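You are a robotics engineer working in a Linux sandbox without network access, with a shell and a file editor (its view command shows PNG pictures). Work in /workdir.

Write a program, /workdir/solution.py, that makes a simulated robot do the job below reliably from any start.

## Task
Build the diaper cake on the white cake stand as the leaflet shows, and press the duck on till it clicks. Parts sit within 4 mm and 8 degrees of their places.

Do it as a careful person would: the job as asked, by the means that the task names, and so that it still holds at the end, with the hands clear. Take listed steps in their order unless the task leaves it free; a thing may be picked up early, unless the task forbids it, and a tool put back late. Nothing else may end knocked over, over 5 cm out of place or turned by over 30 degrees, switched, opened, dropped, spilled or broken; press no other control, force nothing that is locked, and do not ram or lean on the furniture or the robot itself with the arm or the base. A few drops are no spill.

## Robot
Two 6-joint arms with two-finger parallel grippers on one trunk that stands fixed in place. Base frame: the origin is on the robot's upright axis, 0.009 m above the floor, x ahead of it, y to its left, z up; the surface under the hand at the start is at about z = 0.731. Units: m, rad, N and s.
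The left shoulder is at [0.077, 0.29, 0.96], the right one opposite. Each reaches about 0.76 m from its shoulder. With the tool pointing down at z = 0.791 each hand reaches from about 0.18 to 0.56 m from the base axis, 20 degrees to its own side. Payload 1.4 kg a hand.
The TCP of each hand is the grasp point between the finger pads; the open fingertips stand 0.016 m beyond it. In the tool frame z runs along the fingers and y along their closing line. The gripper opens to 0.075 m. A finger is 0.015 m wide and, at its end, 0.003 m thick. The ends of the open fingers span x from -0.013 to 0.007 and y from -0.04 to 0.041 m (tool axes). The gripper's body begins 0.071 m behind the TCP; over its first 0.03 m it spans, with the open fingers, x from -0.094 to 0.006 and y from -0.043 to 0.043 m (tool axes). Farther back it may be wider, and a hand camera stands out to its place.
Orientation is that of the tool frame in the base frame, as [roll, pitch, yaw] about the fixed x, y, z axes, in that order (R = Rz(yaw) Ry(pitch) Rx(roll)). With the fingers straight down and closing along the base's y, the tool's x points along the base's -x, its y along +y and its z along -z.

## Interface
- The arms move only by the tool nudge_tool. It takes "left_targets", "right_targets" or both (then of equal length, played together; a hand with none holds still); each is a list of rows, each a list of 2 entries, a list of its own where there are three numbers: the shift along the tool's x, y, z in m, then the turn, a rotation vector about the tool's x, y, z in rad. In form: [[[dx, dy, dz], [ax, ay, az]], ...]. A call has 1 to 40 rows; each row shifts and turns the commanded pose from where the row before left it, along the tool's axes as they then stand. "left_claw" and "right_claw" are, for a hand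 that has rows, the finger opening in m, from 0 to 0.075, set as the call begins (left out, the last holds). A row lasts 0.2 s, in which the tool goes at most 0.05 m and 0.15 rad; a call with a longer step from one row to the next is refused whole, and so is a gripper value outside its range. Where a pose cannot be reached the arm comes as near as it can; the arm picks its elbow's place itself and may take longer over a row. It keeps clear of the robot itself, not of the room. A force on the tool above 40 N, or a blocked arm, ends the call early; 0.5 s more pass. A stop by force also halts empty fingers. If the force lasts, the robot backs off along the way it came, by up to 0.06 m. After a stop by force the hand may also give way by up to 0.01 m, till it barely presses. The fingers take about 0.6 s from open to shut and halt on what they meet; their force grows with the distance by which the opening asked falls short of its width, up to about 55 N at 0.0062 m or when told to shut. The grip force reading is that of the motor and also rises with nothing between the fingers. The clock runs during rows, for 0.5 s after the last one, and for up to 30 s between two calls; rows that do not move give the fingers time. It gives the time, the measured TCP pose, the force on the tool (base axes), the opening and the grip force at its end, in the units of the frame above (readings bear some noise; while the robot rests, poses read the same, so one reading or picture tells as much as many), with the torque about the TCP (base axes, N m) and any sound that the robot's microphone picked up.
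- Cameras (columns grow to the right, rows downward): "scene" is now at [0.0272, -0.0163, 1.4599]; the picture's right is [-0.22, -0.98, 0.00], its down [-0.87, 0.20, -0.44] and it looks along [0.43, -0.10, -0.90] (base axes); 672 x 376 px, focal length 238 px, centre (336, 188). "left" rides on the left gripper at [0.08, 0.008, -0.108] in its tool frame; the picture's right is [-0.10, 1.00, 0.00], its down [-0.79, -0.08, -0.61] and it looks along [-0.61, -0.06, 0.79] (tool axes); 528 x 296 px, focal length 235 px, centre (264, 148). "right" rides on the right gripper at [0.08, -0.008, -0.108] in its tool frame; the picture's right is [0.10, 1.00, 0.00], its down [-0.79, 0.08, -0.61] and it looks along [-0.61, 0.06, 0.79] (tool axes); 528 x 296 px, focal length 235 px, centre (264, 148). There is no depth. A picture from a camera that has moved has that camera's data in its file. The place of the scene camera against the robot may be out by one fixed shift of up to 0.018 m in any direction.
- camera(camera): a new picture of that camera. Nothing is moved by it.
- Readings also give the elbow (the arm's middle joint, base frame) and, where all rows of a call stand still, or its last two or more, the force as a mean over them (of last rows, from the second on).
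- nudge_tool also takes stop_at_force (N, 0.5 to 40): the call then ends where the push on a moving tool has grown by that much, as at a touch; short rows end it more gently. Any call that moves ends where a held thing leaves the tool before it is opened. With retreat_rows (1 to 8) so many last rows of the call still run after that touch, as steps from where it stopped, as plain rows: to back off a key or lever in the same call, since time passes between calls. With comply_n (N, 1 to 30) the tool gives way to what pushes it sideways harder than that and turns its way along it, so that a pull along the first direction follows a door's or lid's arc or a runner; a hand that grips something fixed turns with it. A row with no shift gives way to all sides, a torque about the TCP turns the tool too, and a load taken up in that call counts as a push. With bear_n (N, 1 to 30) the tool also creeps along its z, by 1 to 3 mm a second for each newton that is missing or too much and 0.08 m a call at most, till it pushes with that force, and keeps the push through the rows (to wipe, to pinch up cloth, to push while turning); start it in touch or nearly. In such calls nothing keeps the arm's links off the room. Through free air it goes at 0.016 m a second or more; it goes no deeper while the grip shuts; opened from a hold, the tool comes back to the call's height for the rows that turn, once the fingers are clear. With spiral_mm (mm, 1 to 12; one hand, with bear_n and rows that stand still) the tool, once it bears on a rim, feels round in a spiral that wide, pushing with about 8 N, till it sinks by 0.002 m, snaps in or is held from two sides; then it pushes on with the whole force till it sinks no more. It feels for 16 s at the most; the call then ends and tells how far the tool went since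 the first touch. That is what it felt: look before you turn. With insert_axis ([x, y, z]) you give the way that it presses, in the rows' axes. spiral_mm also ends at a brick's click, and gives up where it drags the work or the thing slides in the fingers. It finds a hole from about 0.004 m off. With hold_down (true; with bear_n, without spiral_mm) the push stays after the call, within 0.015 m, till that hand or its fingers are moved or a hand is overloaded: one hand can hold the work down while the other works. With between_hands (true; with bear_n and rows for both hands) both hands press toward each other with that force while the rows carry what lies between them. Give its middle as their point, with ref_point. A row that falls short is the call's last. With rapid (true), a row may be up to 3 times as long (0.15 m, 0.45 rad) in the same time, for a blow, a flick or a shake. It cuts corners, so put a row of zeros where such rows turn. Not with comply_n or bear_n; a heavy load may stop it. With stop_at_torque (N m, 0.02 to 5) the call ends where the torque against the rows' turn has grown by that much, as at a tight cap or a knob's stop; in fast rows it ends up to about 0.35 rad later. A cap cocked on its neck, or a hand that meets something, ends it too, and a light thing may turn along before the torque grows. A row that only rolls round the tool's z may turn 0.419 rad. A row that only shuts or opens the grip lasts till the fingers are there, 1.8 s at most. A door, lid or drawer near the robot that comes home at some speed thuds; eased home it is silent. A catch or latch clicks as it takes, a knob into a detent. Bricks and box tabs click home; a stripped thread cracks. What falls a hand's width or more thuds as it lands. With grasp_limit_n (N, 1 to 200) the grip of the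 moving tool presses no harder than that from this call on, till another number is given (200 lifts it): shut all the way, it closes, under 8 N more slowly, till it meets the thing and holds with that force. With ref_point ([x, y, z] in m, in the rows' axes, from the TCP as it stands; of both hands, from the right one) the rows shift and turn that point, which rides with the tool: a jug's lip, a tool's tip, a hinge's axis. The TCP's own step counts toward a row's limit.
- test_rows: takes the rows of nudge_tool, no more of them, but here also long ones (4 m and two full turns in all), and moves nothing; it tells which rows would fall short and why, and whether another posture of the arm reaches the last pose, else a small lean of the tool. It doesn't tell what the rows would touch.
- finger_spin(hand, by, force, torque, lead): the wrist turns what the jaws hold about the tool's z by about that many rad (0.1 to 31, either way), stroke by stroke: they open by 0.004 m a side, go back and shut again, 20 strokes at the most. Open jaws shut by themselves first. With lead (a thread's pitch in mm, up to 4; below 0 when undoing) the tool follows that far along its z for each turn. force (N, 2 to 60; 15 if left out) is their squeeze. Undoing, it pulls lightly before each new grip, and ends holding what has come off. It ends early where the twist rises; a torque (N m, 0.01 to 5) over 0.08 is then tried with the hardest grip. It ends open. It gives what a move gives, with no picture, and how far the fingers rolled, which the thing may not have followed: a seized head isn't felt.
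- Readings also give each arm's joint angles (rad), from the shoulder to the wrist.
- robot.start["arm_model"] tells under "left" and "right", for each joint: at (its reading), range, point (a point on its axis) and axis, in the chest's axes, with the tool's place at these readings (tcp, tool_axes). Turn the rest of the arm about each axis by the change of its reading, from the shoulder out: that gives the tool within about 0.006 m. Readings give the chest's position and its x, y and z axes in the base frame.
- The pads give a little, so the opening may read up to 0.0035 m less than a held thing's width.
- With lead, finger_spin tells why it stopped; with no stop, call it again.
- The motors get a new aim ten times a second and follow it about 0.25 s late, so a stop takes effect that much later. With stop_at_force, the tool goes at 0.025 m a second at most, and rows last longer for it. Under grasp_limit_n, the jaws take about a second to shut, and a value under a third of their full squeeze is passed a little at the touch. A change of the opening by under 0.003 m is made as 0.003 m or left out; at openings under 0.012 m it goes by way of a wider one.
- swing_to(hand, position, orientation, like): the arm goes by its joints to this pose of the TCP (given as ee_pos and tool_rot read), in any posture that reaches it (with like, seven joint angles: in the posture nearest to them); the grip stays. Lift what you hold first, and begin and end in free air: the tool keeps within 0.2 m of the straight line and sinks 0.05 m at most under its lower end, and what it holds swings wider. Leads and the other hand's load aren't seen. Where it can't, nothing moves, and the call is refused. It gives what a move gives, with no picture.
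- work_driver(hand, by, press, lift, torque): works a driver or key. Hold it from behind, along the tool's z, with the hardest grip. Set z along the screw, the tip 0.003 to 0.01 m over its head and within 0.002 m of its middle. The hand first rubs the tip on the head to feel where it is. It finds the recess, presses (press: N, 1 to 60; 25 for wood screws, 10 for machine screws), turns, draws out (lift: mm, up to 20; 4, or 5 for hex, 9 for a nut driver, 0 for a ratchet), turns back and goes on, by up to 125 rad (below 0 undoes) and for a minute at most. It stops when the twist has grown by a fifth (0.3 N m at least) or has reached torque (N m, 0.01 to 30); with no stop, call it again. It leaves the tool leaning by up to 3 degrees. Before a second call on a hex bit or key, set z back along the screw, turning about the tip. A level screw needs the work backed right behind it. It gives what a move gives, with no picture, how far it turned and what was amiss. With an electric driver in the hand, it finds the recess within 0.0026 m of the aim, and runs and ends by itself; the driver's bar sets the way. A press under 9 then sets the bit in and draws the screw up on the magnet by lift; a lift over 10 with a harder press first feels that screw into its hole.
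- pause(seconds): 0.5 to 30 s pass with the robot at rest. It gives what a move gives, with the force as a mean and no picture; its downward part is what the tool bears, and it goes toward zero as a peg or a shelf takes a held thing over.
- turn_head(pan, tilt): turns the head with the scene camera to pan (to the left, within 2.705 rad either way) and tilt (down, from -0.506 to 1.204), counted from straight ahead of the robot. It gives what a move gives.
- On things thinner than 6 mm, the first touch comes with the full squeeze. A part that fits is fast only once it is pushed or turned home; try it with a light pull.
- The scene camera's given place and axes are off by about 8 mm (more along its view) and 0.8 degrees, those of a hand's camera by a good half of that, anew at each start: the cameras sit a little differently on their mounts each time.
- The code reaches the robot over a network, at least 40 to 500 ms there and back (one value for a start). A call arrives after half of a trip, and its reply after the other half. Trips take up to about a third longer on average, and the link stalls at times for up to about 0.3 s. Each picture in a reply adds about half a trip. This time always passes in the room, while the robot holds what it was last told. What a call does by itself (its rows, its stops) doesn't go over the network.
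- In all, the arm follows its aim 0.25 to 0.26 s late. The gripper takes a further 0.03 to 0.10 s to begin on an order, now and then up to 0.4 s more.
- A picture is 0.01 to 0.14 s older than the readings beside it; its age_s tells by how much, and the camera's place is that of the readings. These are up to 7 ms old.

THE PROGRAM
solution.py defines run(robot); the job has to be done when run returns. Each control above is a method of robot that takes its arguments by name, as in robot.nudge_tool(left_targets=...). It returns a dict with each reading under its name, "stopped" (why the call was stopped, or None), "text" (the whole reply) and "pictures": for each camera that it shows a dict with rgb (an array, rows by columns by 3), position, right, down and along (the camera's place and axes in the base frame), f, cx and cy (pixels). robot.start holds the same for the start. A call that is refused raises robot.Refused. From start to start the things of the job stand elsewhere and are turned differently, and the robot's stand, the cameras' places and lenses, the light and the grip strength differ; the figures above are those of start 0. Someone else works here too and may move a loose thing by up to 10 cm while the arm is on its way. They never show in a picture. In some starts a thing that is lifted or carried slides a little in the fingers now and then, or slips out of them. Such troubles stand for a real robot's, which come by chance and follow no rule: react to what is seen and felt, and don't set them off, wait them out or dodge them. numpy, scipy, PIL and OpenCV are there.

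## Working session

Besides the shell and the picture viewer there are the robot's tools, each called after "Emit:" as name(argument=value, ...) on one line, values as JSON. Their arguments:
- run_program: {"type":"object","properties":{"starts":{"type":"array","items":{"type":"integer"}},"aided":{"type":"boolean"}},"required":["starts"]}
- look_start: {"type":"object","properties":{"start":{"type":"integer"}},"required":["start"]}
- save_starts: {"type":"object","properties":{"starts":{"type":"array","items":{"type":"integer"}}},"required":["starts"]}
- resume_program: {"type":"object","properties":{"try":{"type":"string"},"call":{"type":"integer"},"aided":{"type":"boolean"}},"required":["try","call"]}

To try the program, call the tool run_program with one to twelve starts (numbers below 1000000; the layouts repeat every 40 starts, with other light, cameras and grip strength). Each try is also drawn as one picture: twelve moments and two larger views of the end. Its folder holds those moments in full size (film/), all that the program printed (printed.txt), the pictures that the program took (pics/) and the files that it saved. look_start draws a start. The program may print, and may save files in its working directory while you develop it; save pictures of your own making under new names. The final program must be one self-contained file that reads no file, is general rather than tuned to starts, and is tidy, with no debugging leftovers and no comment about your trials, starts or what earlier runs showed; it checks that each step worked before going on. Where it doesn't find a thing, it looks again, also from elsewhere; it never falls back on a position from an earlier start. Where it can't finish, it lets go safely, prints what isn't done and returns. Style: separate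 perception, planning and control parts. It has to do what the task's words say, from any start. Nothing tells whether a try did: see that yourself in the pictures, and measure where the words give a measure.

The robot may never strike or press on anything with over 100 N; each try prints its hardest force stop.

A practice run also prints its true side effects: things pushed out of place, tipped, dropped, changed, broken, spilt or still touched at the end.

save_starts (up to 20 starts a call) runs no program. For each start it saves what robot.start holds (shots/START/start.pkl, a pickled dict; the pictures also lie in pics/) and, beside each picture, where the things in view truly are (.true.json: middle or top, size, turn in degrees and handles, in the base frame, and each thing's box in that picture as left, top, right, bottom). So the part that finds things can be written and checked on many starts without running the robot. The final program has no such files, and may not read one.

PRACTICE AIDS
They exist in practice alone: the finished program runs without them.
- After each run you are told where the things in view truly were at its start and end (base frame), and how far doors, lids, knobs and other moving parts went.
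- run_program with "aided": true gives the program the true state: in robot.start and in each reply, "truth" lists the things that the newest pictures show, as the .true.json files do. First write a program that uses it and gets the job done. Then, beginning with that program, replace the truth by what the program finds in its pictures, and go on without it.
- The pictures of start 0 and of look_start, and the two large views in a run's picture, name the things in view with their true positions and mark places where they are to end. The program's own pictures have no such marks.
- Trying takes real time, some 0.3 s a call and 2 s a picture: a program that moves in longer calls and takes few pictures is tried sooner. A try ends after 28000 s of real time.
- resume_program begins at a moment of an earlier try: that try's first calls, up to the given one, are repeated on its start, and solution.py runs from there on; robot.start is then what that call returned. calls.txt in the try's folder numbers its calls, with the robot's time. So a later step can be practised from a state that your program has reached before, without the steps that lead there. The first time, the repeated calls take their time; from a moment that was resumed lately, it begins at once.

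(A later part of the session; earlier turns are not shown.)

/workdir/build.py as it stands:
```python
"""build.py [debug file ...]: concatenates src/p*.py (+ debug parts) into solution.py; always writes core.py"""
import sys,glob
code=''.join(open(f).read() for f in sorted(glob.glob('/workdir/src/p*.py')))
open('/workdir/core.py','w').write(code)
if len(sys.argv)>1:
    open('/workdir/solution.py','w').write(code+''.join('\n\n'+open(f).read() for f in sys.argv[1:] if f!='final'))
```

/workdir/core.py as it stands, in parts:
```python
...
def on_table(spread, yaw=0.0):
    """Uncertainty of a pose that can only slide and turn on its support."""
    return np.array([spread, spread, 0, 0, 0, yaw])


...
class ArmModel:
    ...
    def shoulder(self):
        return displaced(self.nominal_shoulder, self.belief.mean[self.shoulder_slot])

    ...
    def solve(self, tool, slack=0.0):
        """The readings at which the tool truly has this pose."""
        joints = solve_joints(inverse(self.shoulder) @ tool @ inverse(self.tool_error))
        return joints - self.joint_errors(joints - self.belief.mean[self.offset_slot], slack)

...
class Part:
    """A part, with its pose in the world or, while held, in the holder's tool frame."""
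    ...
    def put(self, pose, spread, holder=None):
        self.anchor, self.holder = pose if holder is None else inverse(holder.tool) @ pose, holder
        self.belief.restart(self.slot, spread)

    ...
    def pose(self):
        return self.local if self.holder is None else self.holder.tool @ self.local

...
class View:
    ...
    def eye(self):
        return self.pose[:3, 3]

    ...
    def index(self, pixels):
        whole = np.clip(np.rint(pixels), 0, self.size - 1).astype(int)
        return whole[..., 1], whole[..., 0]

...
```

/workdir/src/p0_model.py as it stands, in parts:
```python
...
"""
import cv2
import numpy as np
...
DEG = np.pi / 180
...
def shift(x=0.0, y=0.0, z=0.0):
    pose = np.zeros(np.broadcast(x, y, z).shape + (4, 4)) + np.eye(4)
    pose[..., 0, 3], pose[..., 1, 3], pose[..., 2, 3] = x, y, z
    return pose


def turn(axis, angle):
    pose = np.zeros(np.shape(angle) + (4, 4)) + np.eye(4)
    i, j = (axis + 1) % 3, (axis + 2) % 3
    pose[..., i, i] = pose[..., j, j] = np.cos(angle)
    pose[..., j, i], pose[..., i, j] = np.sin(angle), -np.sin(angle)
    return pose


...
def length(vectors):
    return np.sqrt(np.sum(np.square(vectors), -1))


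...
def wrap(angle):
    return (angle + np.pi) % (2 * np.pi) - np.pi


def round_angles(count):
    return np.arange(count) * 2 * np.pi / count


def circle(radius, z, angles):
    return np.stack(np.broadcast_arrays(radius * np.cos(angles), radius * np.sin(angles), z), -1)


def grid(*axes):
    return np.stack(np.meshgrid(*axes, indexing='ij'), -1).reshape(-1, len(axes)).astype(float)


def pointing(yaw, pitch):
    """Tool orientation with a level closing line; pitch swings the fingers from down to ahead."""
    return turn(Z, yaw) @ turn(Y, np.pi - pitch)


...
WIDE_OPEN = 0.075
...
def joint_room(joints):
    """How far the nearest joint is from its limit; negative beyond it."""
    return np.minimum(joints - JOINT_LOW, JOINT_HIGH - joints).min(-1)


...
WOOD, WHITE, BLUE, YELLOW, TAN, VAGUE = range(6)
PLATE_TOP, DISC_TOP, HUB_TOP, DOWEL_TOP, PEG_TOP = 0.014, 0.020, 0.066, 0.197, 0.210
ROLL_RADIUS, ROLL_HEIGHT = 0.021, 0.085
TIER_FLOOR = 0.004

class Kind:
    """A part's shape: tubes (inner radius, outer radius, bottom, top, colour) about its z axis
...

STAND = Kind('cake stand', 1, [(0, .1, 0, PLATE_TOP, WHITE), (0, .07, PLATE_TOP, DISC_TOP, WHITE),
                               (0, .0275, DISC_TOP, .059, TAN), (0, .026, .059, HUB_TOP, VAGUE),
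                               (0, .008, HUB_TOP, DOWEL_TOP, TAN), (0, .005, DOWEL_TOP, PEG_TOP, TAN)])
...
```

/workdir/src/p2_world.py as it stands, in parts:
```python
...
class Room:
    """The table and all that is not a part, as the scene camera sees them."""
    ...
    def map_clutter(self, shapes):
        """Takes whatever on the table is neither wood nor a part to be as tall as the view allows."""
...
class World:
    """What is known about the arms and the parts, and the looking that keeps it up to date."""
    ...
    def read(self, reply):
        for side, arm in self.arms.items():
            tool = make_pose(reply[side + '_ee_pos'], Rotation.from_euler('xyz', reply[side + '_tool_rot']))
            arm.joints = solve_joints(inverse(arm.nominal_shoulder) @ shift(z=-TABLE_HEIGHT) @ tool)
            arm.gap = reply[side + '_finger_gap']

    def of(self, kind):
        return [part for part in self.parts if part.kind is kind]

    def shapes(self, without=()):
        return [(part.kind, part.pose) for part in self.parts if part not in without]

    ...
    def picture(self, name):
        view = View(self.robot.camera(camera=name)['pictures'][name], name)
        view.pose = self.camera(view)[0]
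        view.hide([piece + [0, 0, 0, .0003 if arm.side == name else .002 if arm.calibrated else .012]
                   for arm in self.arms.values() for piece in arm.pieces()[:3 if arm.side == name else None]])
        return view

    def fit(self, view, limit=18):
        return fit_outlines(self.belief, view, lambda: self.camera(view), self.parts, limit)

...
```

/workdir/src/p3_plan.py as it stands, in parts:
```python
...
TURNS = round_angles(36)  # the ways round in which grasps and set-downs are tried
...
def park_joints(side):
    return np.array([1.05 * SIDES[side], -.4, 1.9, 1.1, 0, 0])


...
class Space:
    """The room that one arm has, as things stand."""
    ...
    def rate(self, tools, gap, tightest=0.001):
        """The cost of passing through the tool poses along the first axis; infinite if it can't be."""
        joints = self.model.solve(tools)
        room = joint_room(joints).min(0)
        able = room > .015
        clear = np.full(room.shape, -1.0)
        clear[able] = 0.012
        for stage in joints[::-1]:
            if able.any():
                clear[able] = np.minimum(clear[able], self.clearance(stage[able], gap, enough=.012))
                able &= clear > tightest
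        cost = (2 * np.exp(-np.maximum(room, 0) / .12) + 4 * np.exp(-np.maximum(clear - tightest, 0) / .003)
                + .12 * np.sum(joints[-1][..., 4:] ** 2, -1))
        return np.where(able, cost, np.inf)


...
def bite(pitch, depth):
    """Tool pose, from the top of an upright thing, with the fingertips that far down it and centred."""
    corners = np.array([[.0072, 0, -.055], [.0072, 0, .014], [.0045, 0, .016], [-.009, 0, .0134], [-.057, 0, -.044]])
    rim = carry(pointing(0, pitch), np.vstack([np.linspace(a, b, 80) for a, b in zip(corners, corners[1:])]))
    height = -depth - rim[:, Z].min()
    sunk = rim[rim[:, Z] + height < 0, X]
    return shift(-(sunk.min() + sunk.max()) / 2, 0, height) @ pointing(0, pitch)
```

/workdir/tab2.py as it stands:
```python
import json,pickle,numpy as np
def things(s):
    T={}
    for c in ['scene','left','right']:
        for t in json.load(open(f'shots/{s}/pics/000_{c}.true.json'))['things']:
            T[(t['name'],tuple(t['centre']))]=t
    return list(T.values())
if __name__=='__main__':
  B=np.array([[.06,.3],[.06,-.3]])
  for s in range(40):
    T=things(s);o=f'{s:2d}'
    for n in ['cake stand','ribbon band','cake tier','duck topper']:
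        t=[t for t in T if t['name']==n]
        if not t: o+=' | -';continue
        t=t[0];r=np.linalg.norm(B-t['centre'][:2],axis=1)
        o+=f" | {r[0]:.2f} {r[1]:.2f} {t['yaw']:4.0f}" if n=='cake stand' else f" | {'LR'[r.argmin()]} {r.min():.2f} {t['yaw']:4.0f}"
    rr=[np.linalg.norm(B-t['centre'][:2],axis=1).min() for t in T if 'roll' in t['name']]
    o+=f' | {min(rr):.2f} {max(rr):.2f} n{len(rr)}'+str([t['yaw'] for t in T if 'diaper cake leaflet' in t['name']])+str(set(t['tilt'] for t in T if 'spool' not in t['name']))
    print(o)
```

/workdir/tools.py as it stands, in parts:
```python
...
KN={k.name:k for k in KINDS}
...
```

View /workdir/start0/pics/000_scene.png

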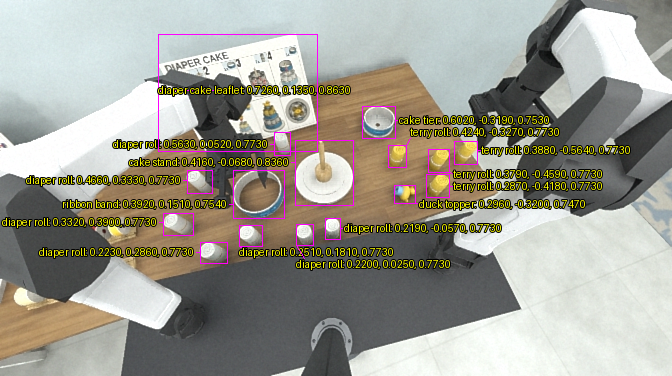

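```bash
cd /workdir && python tab2.py; ls v | head -80; ls runs; cat mont.py; cat shots/0/pics/000_scene.true.json | head -c 3000
```

```text
 0 | 0.51 0.42  -81 | L 0.36  -72 | R 0.54 -108 | R 0.24  -27 | 0.16 0.56 n11[-82.0]{0, 107}
 1 | 0.59 0.58  -72 | L 0.54  -90 | R 0.59  -20 | R 0.33   59 | 0.31 0.50 n11[]{0, 107}
 2 | 0.64 0.51  -98 | L 0.63  -37 | R 0.45 -120 | R 0.31   90 | 0.26 0.71 n11[]{0, 107}
 3 | 0.56 0.46  -77 | L 0.46   94 | R 0.54  -88 | R 0.52   60 | 0.17 0.65 n11[]{0, 107}
 4 | 0.72 0.54   97 | L 0.58  134 | R 0.56    2 | R 0.61 -172 | 0.30 0.57 n11[]{0, 107}
 5 | 0.50 0.59  -84 | L 0.52    5 | R 0.62  159 | R 0.46  -62 | 0.29 0.66 n11[]{0, 107}
 6 | 0.61 0.41  -96 | L 0.54  -98 | R 0.55  175 | R 0.24   17 | 0.19 0.61 n11[]{0, 107}
 7 | 0.51 0.58 -177 | L 0.47  -97 | R 0.66  145 | R 0.42 -148 | 0.23 0.46 n11[-87.0]{0, 107}
 8 | 0.62 0.52  -94 | L 0.59   -8 | R 0.55 -141 | R 0.47   54 | 0.21 0.64 n11[]{0, 107}
 9 | 0.64 0.47  -12 | L 0.64  -88 | R 0.53   -9 | R 0.38 -148 | 0.28 0.62 n11[]{0, 107}
10 | 0.69 0.55  -18 | L 0.63 -103 | R 0.59 -112 | R 0.50   84 | 0.26 0.65 n11[]{0, 107}
11 | 0.63 0.57   92 | L 0.55  -90 | R 0.62  -32 | R 0.53   54 | 0.32 0.47 n10[]{0, 107}
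12 | 0.56 0.42 -103 | L 0.52 -119 | R 0.46  -82 | R 0.41   16 | 0.19 0.64 n11[]{0, 107}
13 | 0.57 0.40 -100 | L 0.55  142 | R 0.57 -162 | R 0.39 -123 | 0.26 0.60 n11[]{0, 107}
14 | 0.44 0.61  -77 | L 0.48  -72 | L 0.70  -46 | R 0.42   93 | 0.24 0.61 n11[]{0, 107}
15 | 0.57 0.46 -171 | L 0.50  -84 | R 0.42 -166 | R 0.56  116 | 0.27 0.67 n11[]{0, 107}
16 | 0.52 0.59  -58 | L 0.39 -153 | R 0.68   63 | R 0.65    0 | 0.16 0.56 n11[]{0, 107}
17 | 0.40 0.54  -78 | L 0.38  -72 | R 0.51   39 | R 0.47  -90 | 0.18 0.48 n11[-70.0]{0, 107}
18 | 0.56 0.47  -88 | L 0.50 -110 | R 0.68  105 | R 0.53  170 | 0.26 0.51 n11[]{0, 107}
19 | 0.70 0.46  -84 | R 0.65  -96 | R 0.67 -179 | R 0.50  124 | 0.26 0.59 n11[]{0, 107}
20 | 0.58 0.51 -102 | L 0.56 -103 | R 0.57  180 | R 0.42   91 | 0.24 0.59 n10[]{0, 107}
21 | 0.64 0.56  -74 | L 0.54    9 | R 0.71   59 | R 0.74  155 | 0.32 0.54 n11[]{0, 107}
22 | 0.60 0.63  168 | L 0.59   22 | R 0.56  104 | R 0.66  158 | 0.32 0.57 n11[]{0, 107}
23 | 0.57 0.52  174 | L 0.49  -91 | R 0.45  -88 | R 0.39   15 | 0.22 0.51 n11[]{0, 107}
24 | 0.52 0.65  -83 | L 0.55  -95 | R 0.73  177 | R 0.55   52 | 0.28 0.59 n11[]{0, 107}
25 | 0.54 0.67   80 | L 0.46  -79 | R 0.69  -86 | R 0.42   45 | 0.22 0.53 n11[]{0, 107}
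26 | 0.53 0.55 -171 | L 0.46  -79 | R 0.58    4 | R 0.40   93 | 0.21 0.48 n11[]{0, 107}
27 | 0.60 0.60  -83 | L 0.55 -169 | R 0.65  142 | R 0.46 -138 | 0.33 0.50 n10[]{0, 107}
28 | 0.61 0.59  116 | L 0.54  -72 | R 0.68  -19 | R 0.50  -70 | 0.30 0.44 n10[]{0, 107}
29 | 0.57 0.35 -105 | L 0.49  -99 | R 0.49 -135 | R 0.36  100 | 0.15 0.48 n11[]{0, 107}
30 | 0.67 0.53  -87 | L 0.55  -97 | R 0.32  -17 | R 0.61 -130 | 0.30 0.55 n11[]{0, 107}
31 | 0.58 0.55   95 | L 0.50  -90 | R 0.55  -78 | R 0.40    0 | 0.27 0.50 n11[]{0, 107}
32 | 0.49 0.47  -96 | L 0.46  -98 | R 0.56    5 | R 0.37  150 | 0.24 0.62 n10[]{0, 107}
33 | 0.50 0.46  -94 | L 0.47  -73 | R 0.56    0 | R 0.36   62 | 0.19 0.52 n11[]{0, 107}
34 | 0.63 0.45   86 | L 0.52   78 | R 0.53  154 | - | 0.19 0.43 n11[]{0}
35 | 0.56 0.49  -93 | L 0.48  -93 | R 0.37 -176 | R 0.61 -149 | 0.29 0.55 n11[]{0, 107}
36 | 0.64 0.43 -102 | L 0.59   76 | R 0.60   96 | R 0.34   82 | 0.28 0.58 n11[]{0, 107}
37 | 0.60 0.57  -11 | L 0.59 -102 | R 0.68   73 | R 0.29  -31 | 0.29 0.63 n11[]{0, 107}
38 | 0.49 0.50  -89 | L 0.47 -177 | R 0.55  119 | R 0.34 -180 | 0.23 0.46 n11[]{0, 107}
39 | 0.57 0.55 -109 | L 0.59  -77 | R 0.55  170 | R 0.42   -5 | 0.22 0.48 n11[]{0, 107}
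a.png
b.png
002_start1
004_start0
005_start0
005_start32
005_start38
006_start32
007_start32
008_start32
009_start32
010_start14
010_start16
010_start33
010_start35
011_start14
011_start33
012_start12
012_start33
012_start35
import sys,cv2,numpy as np
def mont(ims,cols,out,scale=1):
    h=max(i.shape[0] for i in ims);w=max(i.shape[1] for i in ims)
    rows=(len(ims)+cols-1)//cols
    M=np.zeros((rows*h,cols*w,3),np.uint8)
    for k,i in enumerate(ims):
        M[k//cols*h:k//cols*h+i.shape[0],k%cols*w:k%cols*w+i.shape[1]]=i
    if scale!=1: M=cv2.resize(M,None,fx=scale,fy=scale,interpolation=cv2.INTER_CUBIC if scale>1 else cv2.INTER_AREA)
    cv2.imwrite(out,M)
if __name__=='__main__':
    out,cols,scale=sys.argv[1],int(sys.argv[2]),float(sys.argv[3])
    ims=[]
    for f in sys.argv[4:]:
        i=cv2.imread(f); cv2.putText(i,f[-28:],(3,12),0,0.4,(0,0,255),1); ims.append(i)
    mont(ims,cols,out,scale)
{"time_s": 0.0, "things": [{"name": "cake stand", "centre": [0.416, -0.068, 0.836], "size": [0.2, 0.2, 0.21], "yaw": -81.0, "tilt": 0, "foot_top_z": [0.731, 0.941], "box": [295, 140, 353, 205]}, {"name": "ribbon band", "centre": [0.392, 0.151, 0.754], "size": [0.151, 0.157, 0.046], "yaw": -72.0, "tilt": 0, "foot_top_z": [0.731, 0.777], "box": [233, 170, 284, 218]}, {"name": "cake tier", "centre": [0.602, -0.319, 0.753], "size": [0.12, 0.122, 0.044], "yaw": -108.0, "tilt": 0, "foot_top_z": [0.731, 0.775], "box": [362, 106, 395, 138]}, {"name": "diaper roll", "centre": [0.563, 0.052, 0.773], "size": [0.042, 0.042, 0.085], "yaw": 46.0, "tilt": 0, "foot_top_z": [0.731, 0.816], "box": [274, 132, 290, 155]}, {"name": "diaper roll", "centre": [0.219, -0.057, 0.773], "size": [0.042, 0.042, 0.085], "yaw": 58.0, "tilt": 0, "foot_top_z": [0.731, 0.816], "box": [325, 218, 340, 239]},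 {"name": "diaper roll", "centre": [0.251, 0.181, 0.773], "size": [0.042, 0.042, 0.085], "yaw": 180.0, "tilt": 0, "foot_top_z": [0.731, 0.816], "box": [239, 225, 262, 246]}, {"name": "diaper roll", "centre": [0.223, 0.286, 0.773], "size": [0.042, 0.042, 0.085], "yaw": 176.0, "tilt": 0, "foot_top_z": [0.731, 0.816], "box": [200, 242, 227, 263]}, {"name": "diaper roll", "centre": [0.22, 0.025, 0.773], "size": [0.042, 0.042, 0.085], "yaw": -163.0, "tilt": 0, "foot_top_z": [0.731, 0.816], "box": [296, 224, 313, 245]}, {"name": "diaper roll", "centre": [0.466, 0.333, 0.773], "size": [0.042, 0.042, 0.085], "yaw": -98.0, "tilt": 0, "foot_top_z": [0.731, 0.816], "box": [187, 170, 212, 193]}, {"name": "diaper roll", "centre": [0.332, 0.39, 0.773], "size": [0.042, 0.042, 0.085], "yaw": -73.0, "tilt": 0, "foot_top_z": [0.731, 0.816], "box": [163, 213, 193, 235]}, {"name": "terry roll", "centre": [0.379, -0.459, 0.773], "size": [0.042, 0.042, 0.085], "yaw": -146.0, "tilt": 0, "foot_top_z": [0.731, 0.816], "box": [428, 149, 449, 172]}, {"name": "terry roll", "centre": [0.424, -0.327, 0.773], "size": [0.042, 0.042, 0.085], "yaw": 55.0, "tilt": 0, "foot_top_z": [0.731, 0.816], "box": [388, 145, 406, 167]}, {"name": "terry roll", "centre": [0.388, -0.564, 0.773], "size": [0.042, 0.042, 0.085], "yaw": -34.0, "tilt": 0, "foot_top_z": [0.731, 0.816], "box": [454, 141, 477, 164]}, {"name": "terry roll", "centre": [0.287, -0.418, 0.773], "size": [0.042, 0.042, 0.085], "yaw": 24.0, "tilt": 0, "foot_top_z": [0.731, 0.816], "box": [426, 174, 449, 197]}, {"name": "duck topper", "centre": [0.296, -0.32, 0.747], "size": [0.066, 0.038, 0.066], "yaw": -27.0, "tilt": 107, "foot_top_z": [0.717, 0.778], "box": [394, 185, 415, 203]}, {"name": "diaper cake leaflet", "centre": [0.726, 0.135, 0.863], "size":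 [0.42, 0.193, 0.265], "yaw": -82.0, "tilt": 0, "foot_top_z": [0.731, 0.996], "box": [158, 34, 317, 151]}]}
```

```bash
cd /workdir && ls runs/004_start0 runs/004_start0/pics | head -40; ls runs/012_start33; ls old pics | head -40; cat runs/012_start33/printed.txt | head -30
```

```text
runs/004_start0:
calls.txt
film
film.png
pics
printed.txt
solution.py

runs/004_start0/pics:
000_left.json
000_left.png
000_right.json
000_right.png
000_scene.json
000_scene.png
002_left.json
002_left.png
004_left.json
004_left.png
006_left.json
006_left.png
009_left.json
009_left.png
011_left.json
011_left.png
013_left.json
013_left.png
016_left.json
016_left.png
018_left.json
018_left.png
020_left.json
020_left.png
023_left.json
023_left.png
025_left.json
025_left.png
027_left.json
027_left.png
030_right.json
calls.txt
film
film.png
log.pkl
out.pkl
pics
printed.txt
solution.py
old:
a1.py
a10.py
a2.py
a3.py
a4.py
a5.py
a6.py
a7.py
a8.py
a9.py
body.py
cams.pkl
cams2.pkl
k0.py
lib0.py
tab.py

pics:
```

```bash
cd /workdir && python mont.py v/a.png 4 0.75 $(ls runs/004_start0/pics/*_left.png runs/004_start0/pics/*_right.png | head -20)
```

```text
(no output)
```

View /workdir/v/a.png

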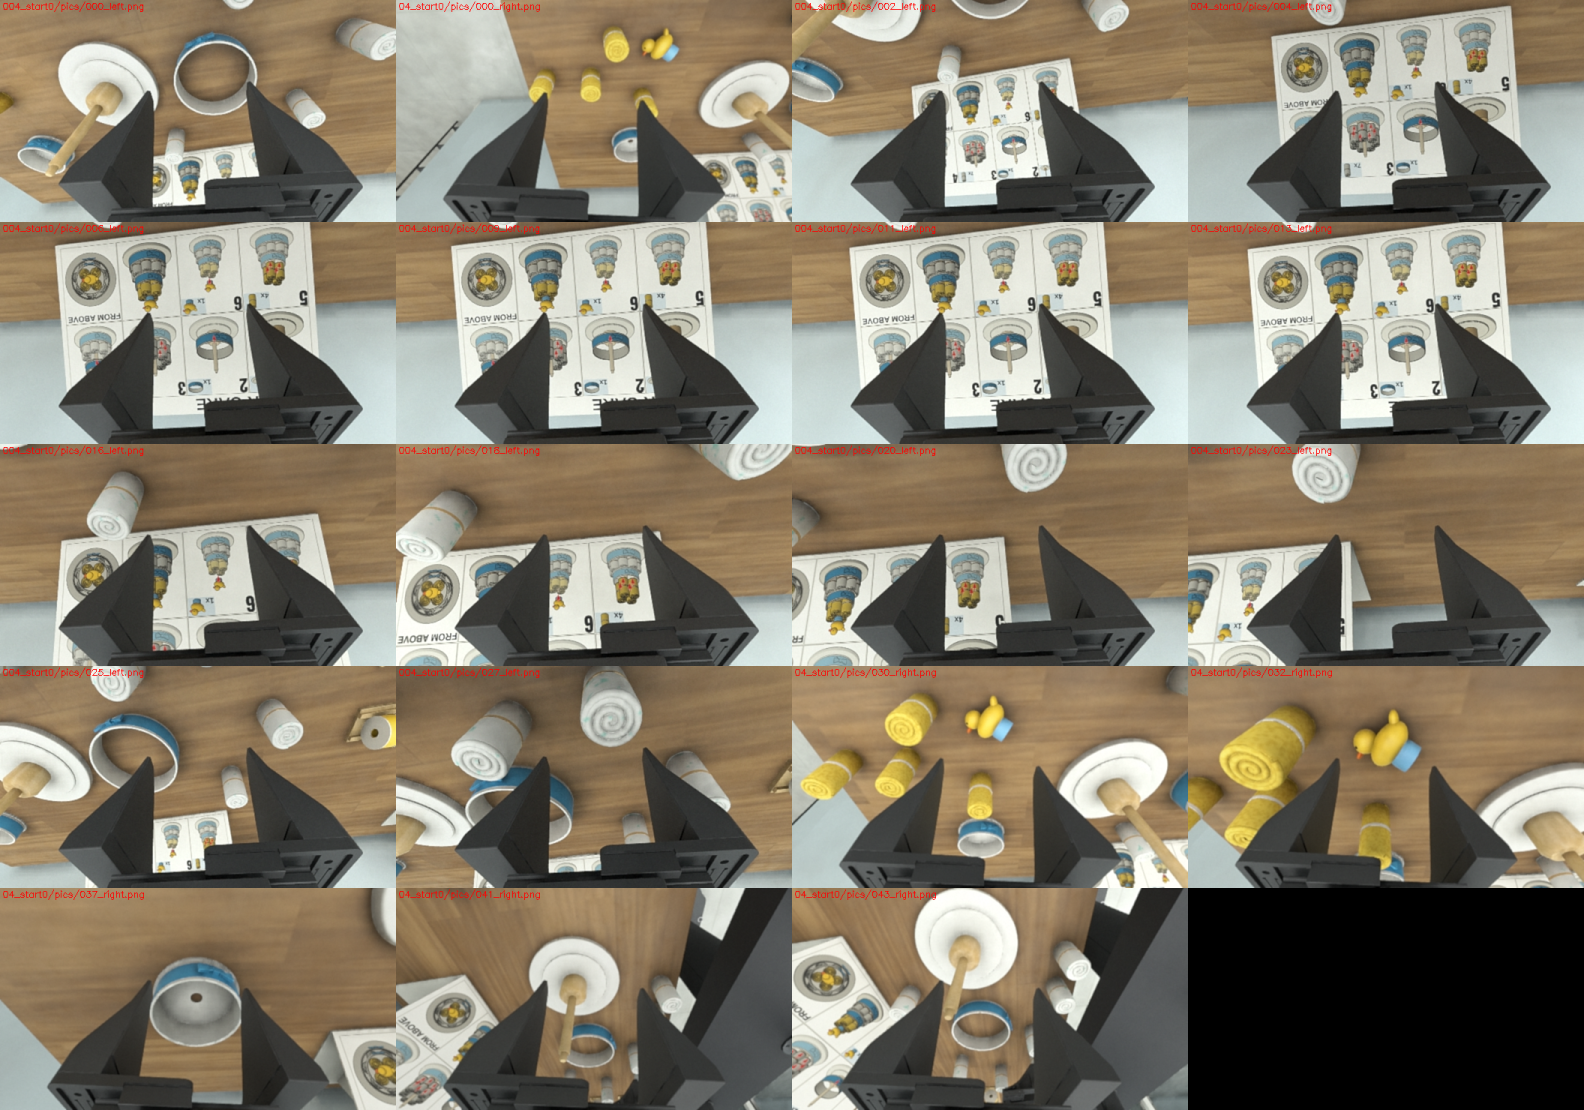

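```bash
cd /workdir && python - <<'E'
import re
s=open('src/p0_model.py').read()
i=s.index("STAND = Kind(")
s=s[:i]+'''STAND = Kind('cake stand', 1, [(0, .0997, .001, PLATE_TOP, WHITE), (0, .07, PLATE_TOP, DISC_TOP, WHITE),
                               (0, .0276, DISC_TOP, .0578, TAN), (0, .025, .0578, HUB_TOP, VAGUE),
                               (0, .008, HUB_TOP, DOWEL_TOP, TAN), (0, .0049, DOWEL_TOP, .2087, TAN)])
BAND = Kind('ribbon band', 1, [(.0728, .0757, 0, .0452, WHITE), (.075, .0759, .0042, .04, BLUE)])
TIER = Kind('cake tier', 1, [(.0087, .06, 0, TIER_FLOOR, WHITE), (.0536, .0564, TIER_FLOOR, .0432, WHITE),
                             (.056, .0566, .006, .041, BLUE)])
DIAPER = Kind('diaper roll', 7, [(0, .0209, .0015, .0824, WHITE)], roughness=0.0006)
TERRY = Kind('terry roll', 4, [(0, .0208, .0015, .0824, YELLOW)], roughness=0.0006)
DUCK = Kind('duck topper', 1, [(0, .016, 0, .016, BLUE)],
            [((0, 0, .0302), (.0268, .0185, .0161), 0, YELLOW), ((.012, 0, .053), (.0131,) * 3, 0, YELLOW),
             ((-.0242, 0, .0391), (.0092, .0056, .0049), .67, YELLOW),
             ((.027, 0, .052), (.007, .0065, .003), 0, VAGUE)])
KINDS = (STAND, BAND, TIER, DUCK, TERRY, DIAPER)
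ROLLS, RINGS = (DIAPER, TERRY), (BAND, TIER)
BOW = -90 * DEG  # where a ring has its bow, in its own frame

# How things rest on the table when they are not upright.
DUCK_LYING = shift(0, .029, .0251) @ turn(Y, -4.6 * DEG) @ turn(X, 106 * DEG)
ROLL_LYING = shift(-ROLL_HEIGHT / 2, 0, ROLL_RADIUS) @ turn(Y, 90 * DEG)
'''
s=s.replace("TIER_FLOOR = 0.004","TIER_FLOOR = 0.003")
open('src/p0_model.py','w').write(s)
s=open('src/p3_plan.py').read()
s+='''

def pinch(pitch):
    """Tool pose that has the middle of the pads at the origin."""
    return pointing(0, pitch) @ shift(.003, 0, -.004)


class Grip:
    """The grasps of a kind of part: tool poses in its frame and their costs, by family and way round."""

    def __init__(self, families, ways, width, opening, force):
        self.tools = turn(Z, TURNS) @ np.array([tool for tool, _ in families])[:, None]
        self.costs = np.array([cost for _, cost in families])[:, None] + np.where(ways, 0, np.inf)
        self.width, self.opening, self.force = width, opening, force


def make_grip(kind):
    if kind in ROLLS:
        families = [(shift(z=ROLL_HEIGHT - depth) @ pinch(pitch), cost + .3 * pitch ** 2)
                    for pitch in np.array([0, 15, 30, 45, 57, 68]) * DEG for depth, cost in ((.013, 0), (.003, 1))]
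        return Grip(families, TURNS >= 0, 2 * ROLL_RADIUS, .068, 15)
    if kind in RINGS:
        families = [(shift(kind.tubes[-1][1] - .002, 0, kind.height) @ turn(Z, way) @ bite(pitch, .023 * np.cos(pitch) ** .6),
                     pitch ** 2) for pitch in np.array([0, 15, 30, 42, 52, 60]) * DEG for way in (-90 * DEG, 90 * DEG)]
        return Grip(families, abs(wrap(TURNS - BOW)) * kind.radius > .045, .005, .03, 25)
    families = [(shift(z=.03) @ turn(Z, way) @ pinch(pitch), 0)
                for pitch in np.arange(-130, 131, 10) * DEG for way in (-90 * DEG, 90 * DEG) if abs(pitch) > .6]
    return Grip(families, TURNS == 0, .054, WIDE_OPEN, 20)


GRIPS = {kind: make_grip(kind) for kind in KINDS if kind is not STAND}
'''
open('src/p3_plan.py','w').write(s)
E
python build.py
cat > mock.py <<'E'
from tools import *
from tab2 import things
class Still:
    def __init__(s,n): s.start=pickle.load(open(f'shots/{n}/start.pkl','rb'))
    def camera(s,camera): return s.start
def mock(n):
    w=World(Still(n));v=w.picture('scene');w.room=Room(v)
    for t in things(n):
        if t['name'] in KN:
            k=KN[t['name']];p=Part(w.belief,k);p.put(shift(*t['centre'][:2])@turn(Z,t['yaw']*DEG)@(DUCK_LYING if k is DUCK else np.eye(4)),on_table(.003));w.parts.append(p)
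    w.fit(v,8);w.room.map_clutter(w.shapes())
    for h,a in w.arms.items(): a.joints=park_joints(h)
    return w
E
cat > t_slot.py <<'E'
from mock import *
for n in [29,0,33,8,31,4,1,22,27]:
    w=mock(n);st=w.of(STAND)[0];c=shift(*st.pose[:2,3]);g=GRIPS[DIAPER];t0=time.time()
    print(n,c[:2,3])
    for nb in ([],[1],[1,-1]):
      for h,a in w.arms.items():
        o=''
        for th in round_angles(36)-np.pi:
            S=Space(w,a,without=w.parts);S.shapes=[(STAND,c),(BAND,c@shift(z=PLATE_TOP))]+[(DIAPER,c@shift(*circle(.0497,DISC_TOP,th+k*2*np.pi/7))) for k in nb]
            seat=c@shift(*circle(.0497,DISC_TOP+.001,th))
            r=S.rate((shift(z=np.array([.095 if len(nb)==2 else .055,.03,0]))@seat)[:,None,None]@g.tools,.048)+g.costs
            o+='.' if r.min()>99 else str(min(9,int(r.min())))
        print('  ',h[0],len(nb),o,end='')
      print()
    print(time.time()-t0)
E
python t_slot.py
```

```text
29 [ 0.39 -0.17]
   l 0 00000000002....200000000000000000000   r 0 000000000000000001124.22210000000000
   l 1 00000000013................200000000   r 1 000000000000000001144......433322000
   l 2 ....................................   r 2 ....................................
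2.2572879791259766
0 [ 0.42 -0.07]
   l 0 0000000000012..210000000000000000000   r 0 000000000000000000001111000000000000
   l 1 0000000000113.........44421000000000   r 1 000000000000000000001133331100000000
   l 2 ....................................   r 2 ....................................
2.5359280109405518
33 [ 0.43 -0.04]
   l 0 00000000000023.210000000000000000000   r 0 000000000000000000011221100000000000
   l 1 00000000000134.......444421000000000   r 1 000000000000000000111333333333100000
   l 2 ....................................   r 2 ....................................
2.435060739517212
8 [ 0.54 -0.1 ]
   l 0 00000000002.......200000000000000000   r 0 00000000000000000012..21000000000000
   l 1 00000000013..................2100000   r 1 00000000000000000113............5210
   l 2 ....................................   r 2 ....................................
1.7264938354492188
31 [ 0.53 -0.03]
   l 0 0000000000002.....200000000000000000   r 0 00000000000000000002...2000000000000
   l 1 0000000000013................2000000   r 1 00000000000000000013...............2
   l 2 ....................................   r 2 ....................................
1.7876930236816406
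4 [ 0.59 -0.18]
   l 0 0000000..............200000000000000   r 0 000000000000000002...200000000000000
   l 1 0000001.......................310000   r 1 000000000000000013...............210
   l 2 ....................................   r 2 ....................................
1.415956974029541
1 [ 0.56 -0.02]
   l 0 0000000000002.....200000000000000000   r 0 0000000000000000002....2100000000000
   l 1 0000000000013................2100000   r 1 1000000000000000013................2
   l 2 ....................................   r 2 ....................................
1.5872282981872559
22 [0.6  0.04]
   l 0 0000000000002.....210000000000000000   r 0 000000000000000002.......20000000000
   l 1 0000000000013.................200000   r 1 310000000000000013..................
   l 2 ....................................   r 2 ....................................
1.3425898551940918
27 [ 0.58 -0.  ]
   l 0 0000000000002.....200000000000000000   r 0 0000000000000000002.....200000000000
   l 1 0000000000013.................200000   r 1 1000000000000000013.................
   l 2 ....................................   r 2 ....................................
1.407552719116211
```

```bash
cd /workdir && python - <<'E'
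s=open('src/p3_plan.py').read()
old=s[s.index("        families = [(shift(z=ROLL_HEIGHT - depth)"):s.index("        return Grip(families, TURNS >= 0")]
s=s.replace(old,'''        families = [(shift(z=kind.height) @ tool, cost + .3 * pitch ** 2) for pitch in np.array([0, 15, 30, 45, 57, 68]) * DEG
                    for tool, cost in ((shift(z=-.011) @ pinch(pitch), 0), (bite(pitch, .013), 1))]
''')
open('src/p3_plan.py','w').write(s)
E
python build.py
cat > t_slot.py <<'E'
from mock import *
for n in [29,33,8,4,22,27]:
    w=mock(n);st=w.of(STAND)[0];c=shift(*st.pose[:2,3]);g=GRIPS[DIAPER];t0=time.time()
    print(n,c[:2,3])
    for nb,dz in (([1],.001),([1,-1],.001),([1,-1],.005),([1,-1],.009)):
      for h,a in w.arms.items():
        o=''
        for th in round_angles(36)-np.pi:
            S=Space(w,a,without=w.parts);S.shapes=[(STAND,c),(BAND,c@shift(z=PLATE_TOP))]+[(DIAPER,c@shift(*circle(.0497,DISC_TOP,th+k*2*np.pi/7))) for k in nb]
            seat=c@shift(*circle(.0497,DISC_TOP,th))
            r=S.rate((shift(z=np.array([.095 if len(nb)==2 else .055,.03,dz]))@seat)[:,None,None]@g.tools,.048)+g.costs
            o+='.' if r.min()>99 else str(min(9,int(r.min())))
        print('  ',h[0],len(nb),o,end='')
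      print()
    g=GRIPS[TERRY];print(' terry')
    for nb,dz in (([],.001),([1],.001),([1,2],.001),([1,2,3],.001),([1,2,3],.005),([1,2,3],.009)):
      for h,a in w.arms.items():
        o=''
        for th in round_angles(36)-np.pi:
            S=Space(w,a,without=w.parts);S.shapes=[(STAND,c),(TIER,c@shift(z=.105))]+[(TERRY,c@shift(*circle(.031,.108,th+k*np.pi/2))) for k in nb]
            seat=c@shift(*circle(.031,.108,th))
            r=S.rate((shift(z=np.array([.095 if len(nb)==3 else .055,.03,dz]))@seat)[:,None,None]@g.tools,.048)+g.costs
            o+='.' if r.min()>99 else str(min(9,int(r.min())))
        print('  ',h[0],len(nb),o,end='')
      print()
E
python t_slot.py
```

```text
29 [ 0.39 -0.17]
   l 1 00000000013.....55444444444200000000   r 1 000000000000000001144..5544433322000
   l 2 44444444..........444444444444664444   r 2 4555544555444444555.....544444455544
   l 2 333333333........3333333333333443333   r 2 3343333333333333334.....333333333333
   l 2 2222222224......42222222222222222222   r 2 22222222222222222246...5322222222222
 terry
   l 0 000011000000000000001100000000000000   r 0 000000000000000000000000000000000000
   l 1 00001...54222111111223...31000000000   r 1 000000000000001100000000000000000000
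   l 2 00001...54222111111223...31000000000   r 2 000000000000001100000000000000000000
   l 3 ....................................   r 3 ............65554444444445556.......
   l 3 .......433333333334.................   r 3 4444444445..53333333333333334..55444
   l 3 .....4322222222222234......33333333.   r 3 2222222334.4322222222222222234543332
33 [ 0.43 -0.04]
   l 1 00000000000134..55444444421000000000   r 1 000000000000000000111333333333100000
   l 2 44444444445.......444444444444455544   r 2 44555544444444444456....654444444444
   l 2 33333333333......4333333333333334333   r 2 33333333333333333335....533333333333
   l 2 222222222224....42222222222222222222   r 2 222222222222222222246..5422222222222
 terry
   l 0 000000000000000000000010000000000000   r 0 000000000000000000000000000000000000
   l 1 0000001.43211111111111224.2100000000   r 1 000000000000001422111111111111112210
   l 2 0000001.43211111111111224.2100000000   r 2 000000000000001422111111111111112210
   l 3 ....................................   r 3 ................555444444555........
   l 3 5......433333333333335.....544444444   r 3 4444444445....4333333333333335....54
   l 3 345..4322222222222222334..4433333333   r 3 33333333344.53322222222222222335.443
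8 [ 0.54 -0.1 ]
   l 1 00000000013........55444444442100000   r 1 00000000000000000113...5544444444210
   l 2 44444444.............4444444444...44   r 2 45554444444444444.......644444444444
   l 2 333333333...........333333333334.433   r 2 33433333333333333.......433333333333
   l 2 2222222224.........42222222222223222   r 2 222222222222222224.....4222222222222
 terry
   l 0 000001.100000000000001.1000000000000   r 0 000000000000100000000000000000000000
   l 1 000001......4422222234......21000000   r 1 00000000000012.4321111111111233..200
   l 2 000001......4422222234......21000000   r 2 00000000000012.4321111111111233..200
   l 3 ....................................   r 3 ....................................
   l 3 ..........544434445.................   r 3 4444445.......43333333333335.......4
   l 3 ........4322222222234..........444..   r 3 333333344..5432222222222222234...433
4 [ 0.59 -0.18]
   l 1 0000001...............555555..310000   r 1 000000000000000013....55444444444210
   l 2 ....................................   r 2 5554444444444445........444444444444
   l 2 333335.................3333345.....4   r 2 3433333333333333.......4333333333333
   l 2 222223.................222222234.432   r 2 22222222222222224.....52222222222222
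 terry
   l 0 002.......................1000000000   r 0 000000000001000000000000000110000000
   l 1 002...........................200000   r 1 000000000001..4422111111111234..2100
   l 2 002...........................200000   r 2 000000000001..4422111111111234..2100
   l 3 ....................................   r 3 ....................................
   l 3 ....................................   r 3 44446........53333333333345........4
   l 3 ....................................   r 3 3333334....432222222222222334...4433
22 [0.6  0.04]
   l 1 0000000000013......65444444444200000   r 1 310000000000000013........5544444444
   l 2 4444444444...........544444444445..4   r 2 44....444444444.............54444444
   l 2 33333333333..........333333333333443   r 2 334.543333333333...........433333333
   l 2 222222222224........4222222222222222   r 2 22232222222222224..........222222222
 terry
   l 0 000000121000000000000001100000000000   r 0 0000000000001.210000000000001..10000
   l 1 00000012....542222222223.....2000000   r 1 1000000000001......5442222345......2
   l 2 00000012....542222222223.....2000000   r 2 1000000000001......5442222345......2
   l 3 ....................................   r 3 ....................................
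   l 3 ...........4433333344...............   r 3 ..................44444445..........
   l 3 4.......4332222222222344.......33333   r 3 ...............4432222222334........
27 [ 0.58 -0.  ]
   l 1 0000000000013......55444444444200000   r 1 1000000000000000013......55444444444
   l 2 4444444444...........44444444444..64   r 2 446.544444444444...........444444444
   l 2 33333333334.........4333333333334543   r 2 33454333333333334.........3333333333
   l 2 222222222225.......52222222222222222   r 2 222222222222222224.......42222222222
 terry
   l 0 000000121000000000000012100000000000   r 0 000000000000110000000000000012100000
   l 1 0000001.....432222222234....21000000   r 1 0000000000001.....432222222234....21
   l 2 0000001.....432222222234....21000000   r 2 0000000000001.....432222222234....21
   l 3 ....................................   r 3 ....................................
   l 3 ..........54333333345...............   r 3 ................54333333345.........
   l 3 4.......432222222222234.......433333   r 3 4333334.......432222222222234.......
```

```bash
cd /workdir && cat >> src/p3_plan.py <<'E'
SET_DOWN_COST = 6
DROPS = (0.001, 0.004, 0.007)  # how far above its seat a roll may be let go where the fingers lack room


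class Seat:
    """A place for a part, on the table or counted from the stand's foot, and the way into it."""

    def __init__(self, kind, pose, approach=(0, 0, .04), hover=0.012, stand=None):
        self.kind, self.local, self.stand = kind, pose, stand
        self.approach, self.hover = np.array(approach), hover

    @property
    def pose(self):
        return self.local if self.stand is None else shift(*self.stand.pose[:3, 3]) @ self.local

    def rate(self, space, tools, tightest=0.001):
        """The cost of setting a part down here with these tool poses in its frame, by height of release."""
        drops = DROPS if self.kind in ROLLS and self.stand else DROPS[:1]
        gap, hover = GRIPS[self.kind].width + .006, np.array([0, 0, self.hover])
        way_in = [shift(*offset) @ self.pose @ tools for offset in (self.approach, (self.approach + hover) / 2, hover, hover / 2)]
        above = space.rate(np.array(way_in if self.stand else way_in[:1]), gap, tightest)
        costs = np.full((len(drops),) + above.shape, np.inf)
        able = np.isfinite(above)
        for cost, drop in zip(costs, drops):
            down = space.rate((shift(z=drop) @ self.pose @ tools[able])[None], gap, tightest)
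            cost[able] = np.maximum(above[able], down) + 300 * (drop - DROPS[0])
        return costs

    def grasp_costs(self, space):
        """The cost of setting a part down here, for each of its kind's grasps."""
        costs = self.rate(space, GRIPS[self.kind].tools).min(0)
        return np.broadcast_to(costs.min(1, keepdims=True), costs.shape) if self.kind in ROLLS else costs


def cake_seats(stand, phase):
    """The leaflet's places, step by step, with the whole cake turned by phase on the round stand."""
    def on_axis(kind, z, hover):
        return [Seat(kind, shift(z=z) @ turn(Z, phase), (0, 0, PEG_TOP + .022 - z), hover, stand)]

    def in_ring(kind, z, radius, first):
        return [Seat(kind, shift(*circle(radius, z, angle)), circle(.02, .06, angle), .053, stand)
                for angle in phase + first + round_angles(kind.count)]

    tier = DISC_TOP + ROLL_HEIGHT
    return {BAND: on_axis(BAND, PLATE_TOP, .016), DIAPER: in_ring(DIAPER, DISC_TOP, .0502, 90 * DEG),
            TIER: on_axis(TIER, tier, PEG_TOP + .005 - tier), TERRY: in_ring(TERRY, tier + TIER_FLOOR, .031, 45 * DEG),
            DUCK: on_axis(DUCK, DOWEL_TOP, PEG_TOP + .005 - DOWEL_TOP)}


def ring_order(world, seats, filled=()):
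    """The cost and the best order of the free seats of a ring of rolls: neighbours hinder the fingers."""
    kind, count, foot = seats[0].kind, len(seats), shift(*seats[0].stand.pose[:3, 3])
    wall = (BAND, foot @ shift(z=PLATE_TOP)) if kind is DIAPER else (TIER, foot @ shift(z=DISC_TOP + ROLL_HEIGHT))
    loose = np.array([part.middle for part in world.of(kind) if not part.built])
    free = [i for i in range(count) if i not in filled]

    @functools.lru_cache(None)
    def cost(i, neighbours):
        costs = []
        for model in world.arms.values():
            space = Space(world, model)
            space.shapes = [(STAND, foot), wall] + [(kind, seats[j].pose) for j in neighbours]
            beyond = np.mean(length(loose - model.shoulder[:3, 3]) > .68)
            costs.append((seats[i].grasp_costs(space) + GRIPS[kind].costs).min() + SET_DOWN_COST * beyond ** 3)
        return min(costs + [100])

    def total(order):
        return sum(cost(i, tuple(j % count for j in (i - 1, i + 1) if j % count not in order[n:]))
                   for n, i in enumerate(order))

    return min((total(order), order) for order in itertools.permutations(free))


def pre_grasp(tools):
    """Where the open hand waits and looks before it goes to these grasps."""
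    return shift(z=.04) @ tools @ shift(z=-.018)


class Transfers:
    """The ways to bring a part to a seat, if need be by setting it down and taking it anew."""

    def __init__(self, world, part):
        self.world, self.part, self.grip = world, part, GRIPS[part.kind]
        self.spaces = [Space(world, model, without=[part]) for model in world.arms.values()]
        tools = part.pose @ self.grip.tools
        self.take = np.array([space.rate(np.array([pre_grasp(tools), tools]), self.grip.opening, .002)
                              for space in self.spaces]) + self.grip.costs + 20 * tools[..., Z, Y] ** 2

    def free_spots(self):
        """Places on the table, spread over the arms' easy reach, with room for the part."""
        room, kind = self.world.room, self.part.kind
        clear = room.free - .01
        for other, pose in self.spaces[0].shapes:
            middle = (pose @ shift(z=other.height / 2))[:2, 3]
            clear = np.minimum(clear, length(room.spots - middle) - (other.radius if pose[Z, Z] > .9 else other.size))
        spots, clear = room.spots[clear > kind.radius + .025], clear[clear > kind.radius + .025]
        chosen = []
        for wish in grid([.27, .38, .49], [0, -.12, .12, -.25, .25, -.4, .4]) if len(spots) else []:
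            spot = spots[np.argmin(length(spots - wish) - 2 * np.minimum(clear - kind.radius, .07))]
            if all(length(spot - other) > .05 for other in chosen):
                chosen.append(spot)
        return chosen

    @functools.cached_property
    def stops(self):
        """Seats on the table, and what each grasp of each arm costs there."""
        kind, seats, costs = self.part.kind, [], []
        rest = DUCK_LYING if kind is DUCK else np.eye(4)
        for spot in self.free_spots():
            flat = Seat(kind, shift(*spot))
            tools = turn(Z, TURNS) @ rest @ self.grip.tools[:, :1]
            table = np.array([np.maximum(flat.rate(space, tools)[0],
                                         space.rate(flat.pose @ np.array([pre_grasp(tools), tools]), self.grip.opening, .003))
                              for space in self.spaces])
            for k, yaw in enumerate([0] if kind in ROLLS else TURNS):
                seats.append(Seat(kind, flat.pose @ turn(Z, yaw) @ rest))
                costs.append(table.min(-1, keepdims=True) if kind in ROLLS else np.roll(table, -k, -1))
        return seats, np.array(costs)

    def plan(self, seat, directly=False):
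        """The whole cost of the best way to the seat, and its first move: arm, grasp and seat."""
        leave = np.array([seat.grasp_costs(space) for space in self.spaces])
        targets = np.full(leave.shape, seat)
        if not directly and (self.take + leave).min() > self.take.min() + leave.min() + SET_DOWN_COST:
            seats, stops = self.stops
            for _ in range(3 if seats else 0):
                onward = stops + (stops + self.grip.costs + leave).min((1, 2, 3), keepdims=True) + SET_DOWN_COST
                targets = np.where(onward.min(0) < leave, np.array(seats)[onward.argmin(0)], targets)
                leave = np.minimum(leave, onward.min(0))
        best = np.unravel_index((self.take + leave).argmin(), leave.shape)
        return (self.take + leave)[best], self.spaces[best[0]].model.side, self.grip.tools[best[1:]], targets[best]
E
sed -i 's/^import cv2$/import functools\nimport itertools\n\nimport cv2/' src/p0_model.py
python - <<'E'
s=open('/workdir/src/p3_plan.py').read()
s=s.replace("""        joints = self.model.solve(tools)
        room = joint_room(joints).min(0)
""","""        joints = self.model.solve(tools)
        room = joint_room(joints).min(0)
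""")
open('/workdir/src/p3_plan.py','w').write(s)
E
python build.py
cat > t_plan.py <<'E'
from mock import *
f=lambda c:'.' if c>99 else '0123456789abcdefghijklmnopqrstuvwxyz'[min(35,int(c))]
for n in map(int,sys.argv[1:]):
    w=mock(n);st=w.of(STAND)[0];t0=time.time();o=f'{n:2d}'
    for k in (DUCK,BAND,TIER):
        if not w.of(k): o+=' '*25;continue
        T=Transfers(w,w.of(k)[0])
        o+=' | '+f(T.take.min())+' '+''.join(f(T.plan(cake_seats(st,ph)[k][0])[0]) for ph in TURNS[::2])
    print(o,round(time.time()-t0),flush=True)
E
export OMP_NUM_THREADS=1; (python t_plan.py $(seq 0 19) > v/p1.txt 2>&1 &) ; timeout 560 python t_plan.py $(seq 20 39) > v/p2.txt 2>&1; cat v/p1.txt v/p2.txt
```

```text
 0 | . .................. | 0 001272110000000000 | 0 001277771100000000 4
 1 | . .................. | 0 177777221110011117 | 0 001778898887721000 3
 2 | . .................. | 0 12..........543122 | 0 001277210000000000 3
 3 | . .................. | 0 000000000127777111 | 0 001177773100000000 4
 4 | . .................. | 0 711000000113788877 | 0 000000117777773310 3
 5 | . .................. | 0 000011....31100000 | 0 888731100000112777 3
 6 | 4 ..54444445........ | 0 778887773111111121 | 0 773110000000000011 4
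 7 | . .................. | 0 1.....11000000003. | 0 888821100001128888 3
 8 | . .................. | 0 1112.......2111111 | 0 177777210000000001 3
 9 | . .................. | 0 2afff8f88881111112 | 0 000000115...311000 3
10 | . .................. | 0 9dfaaa889211111113 | 0 114.....3110000000 3
11 | . .................. | 0 ...........111244. | 0 000117788887721000 3
12 | . .................. | 0 777722100000001112 | 0 000011221100000000 4
13 | . .................. | 0 110410001011...... | 0 1...11000000000001 4
14 | . .................. | 0 127773720000000000 | 1 128888988882111111 3
15 | . .................. | 0 277777710001111132 | 0 112111000000000000 3
16 | . .................. | 0 .......1.11.11.... | 0 2211111188fgnnnhf9 2
17 | . .................. | 0 899aabcbb998333223 | 0 000000001127777111 3
18 | . .................. | 0 89ab92100000000018 | 0 821111111111288888 3
20 | . .................. | 0 888877710000111112 | 0 777721100000000113 3
21 | . .................. | 0 11112..........111 | 1 211111122999bcbbbb 3
22 | . .................. | 0 000112.......21111 | 0 877211124227888888 2
23 | 5 ...5555555........ | 0 787777210011000017 | 0 00011..21100000000 3
24 | . .................. | 0 777774110000000027 | 3 eccccccc3333cccdei 3
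25 | . .................. | 0 122...110000000001 | 1 aaabfgihh888882223 3
26 | . .................. | 0 012hhj110000000000 | 0 000000117778872210 3
27 | . .................. | 0 ...21113101011.... | 0 a9882111111112888a 2
28 | . .................. | 0 19999aaa1111111111 | 0 111149999888882111 3
29 | . .................. | 0 ......1101100111.2 | 0 001...110000000000 4
30 | . .................. | 0 899988742110001177 | 0 00000000114.210000 3
31 | 4 ...4444444........ | 0 9chlji411121100129 | 0 001177777771000000 4
32 | 4 ...54444445....... | 0 177721000000000011 | 0 000000011777711000 5
33 | . .................. | 0 037778320000000000 | 0 000000011777710000 4
34                          | 0 0000000114.....110 | 0 772100000000000117 2
35 | . .................. | 0 777773110001000001 | 0 122111000000000001 3
36 | 5 ..65555557........ | 0 000000011177773210 | 0 1000000000011....2 3
37 | 4 ...5555555........ | 0 .......21101111134 | 0 ..111111124....... 3
38 | . .................. | 0 .5210000000001.... | 0 .11000000000011... 3
39 | 4 ...4444444........ | 0 14......1100010011 | 0 777721000000001127 3
```

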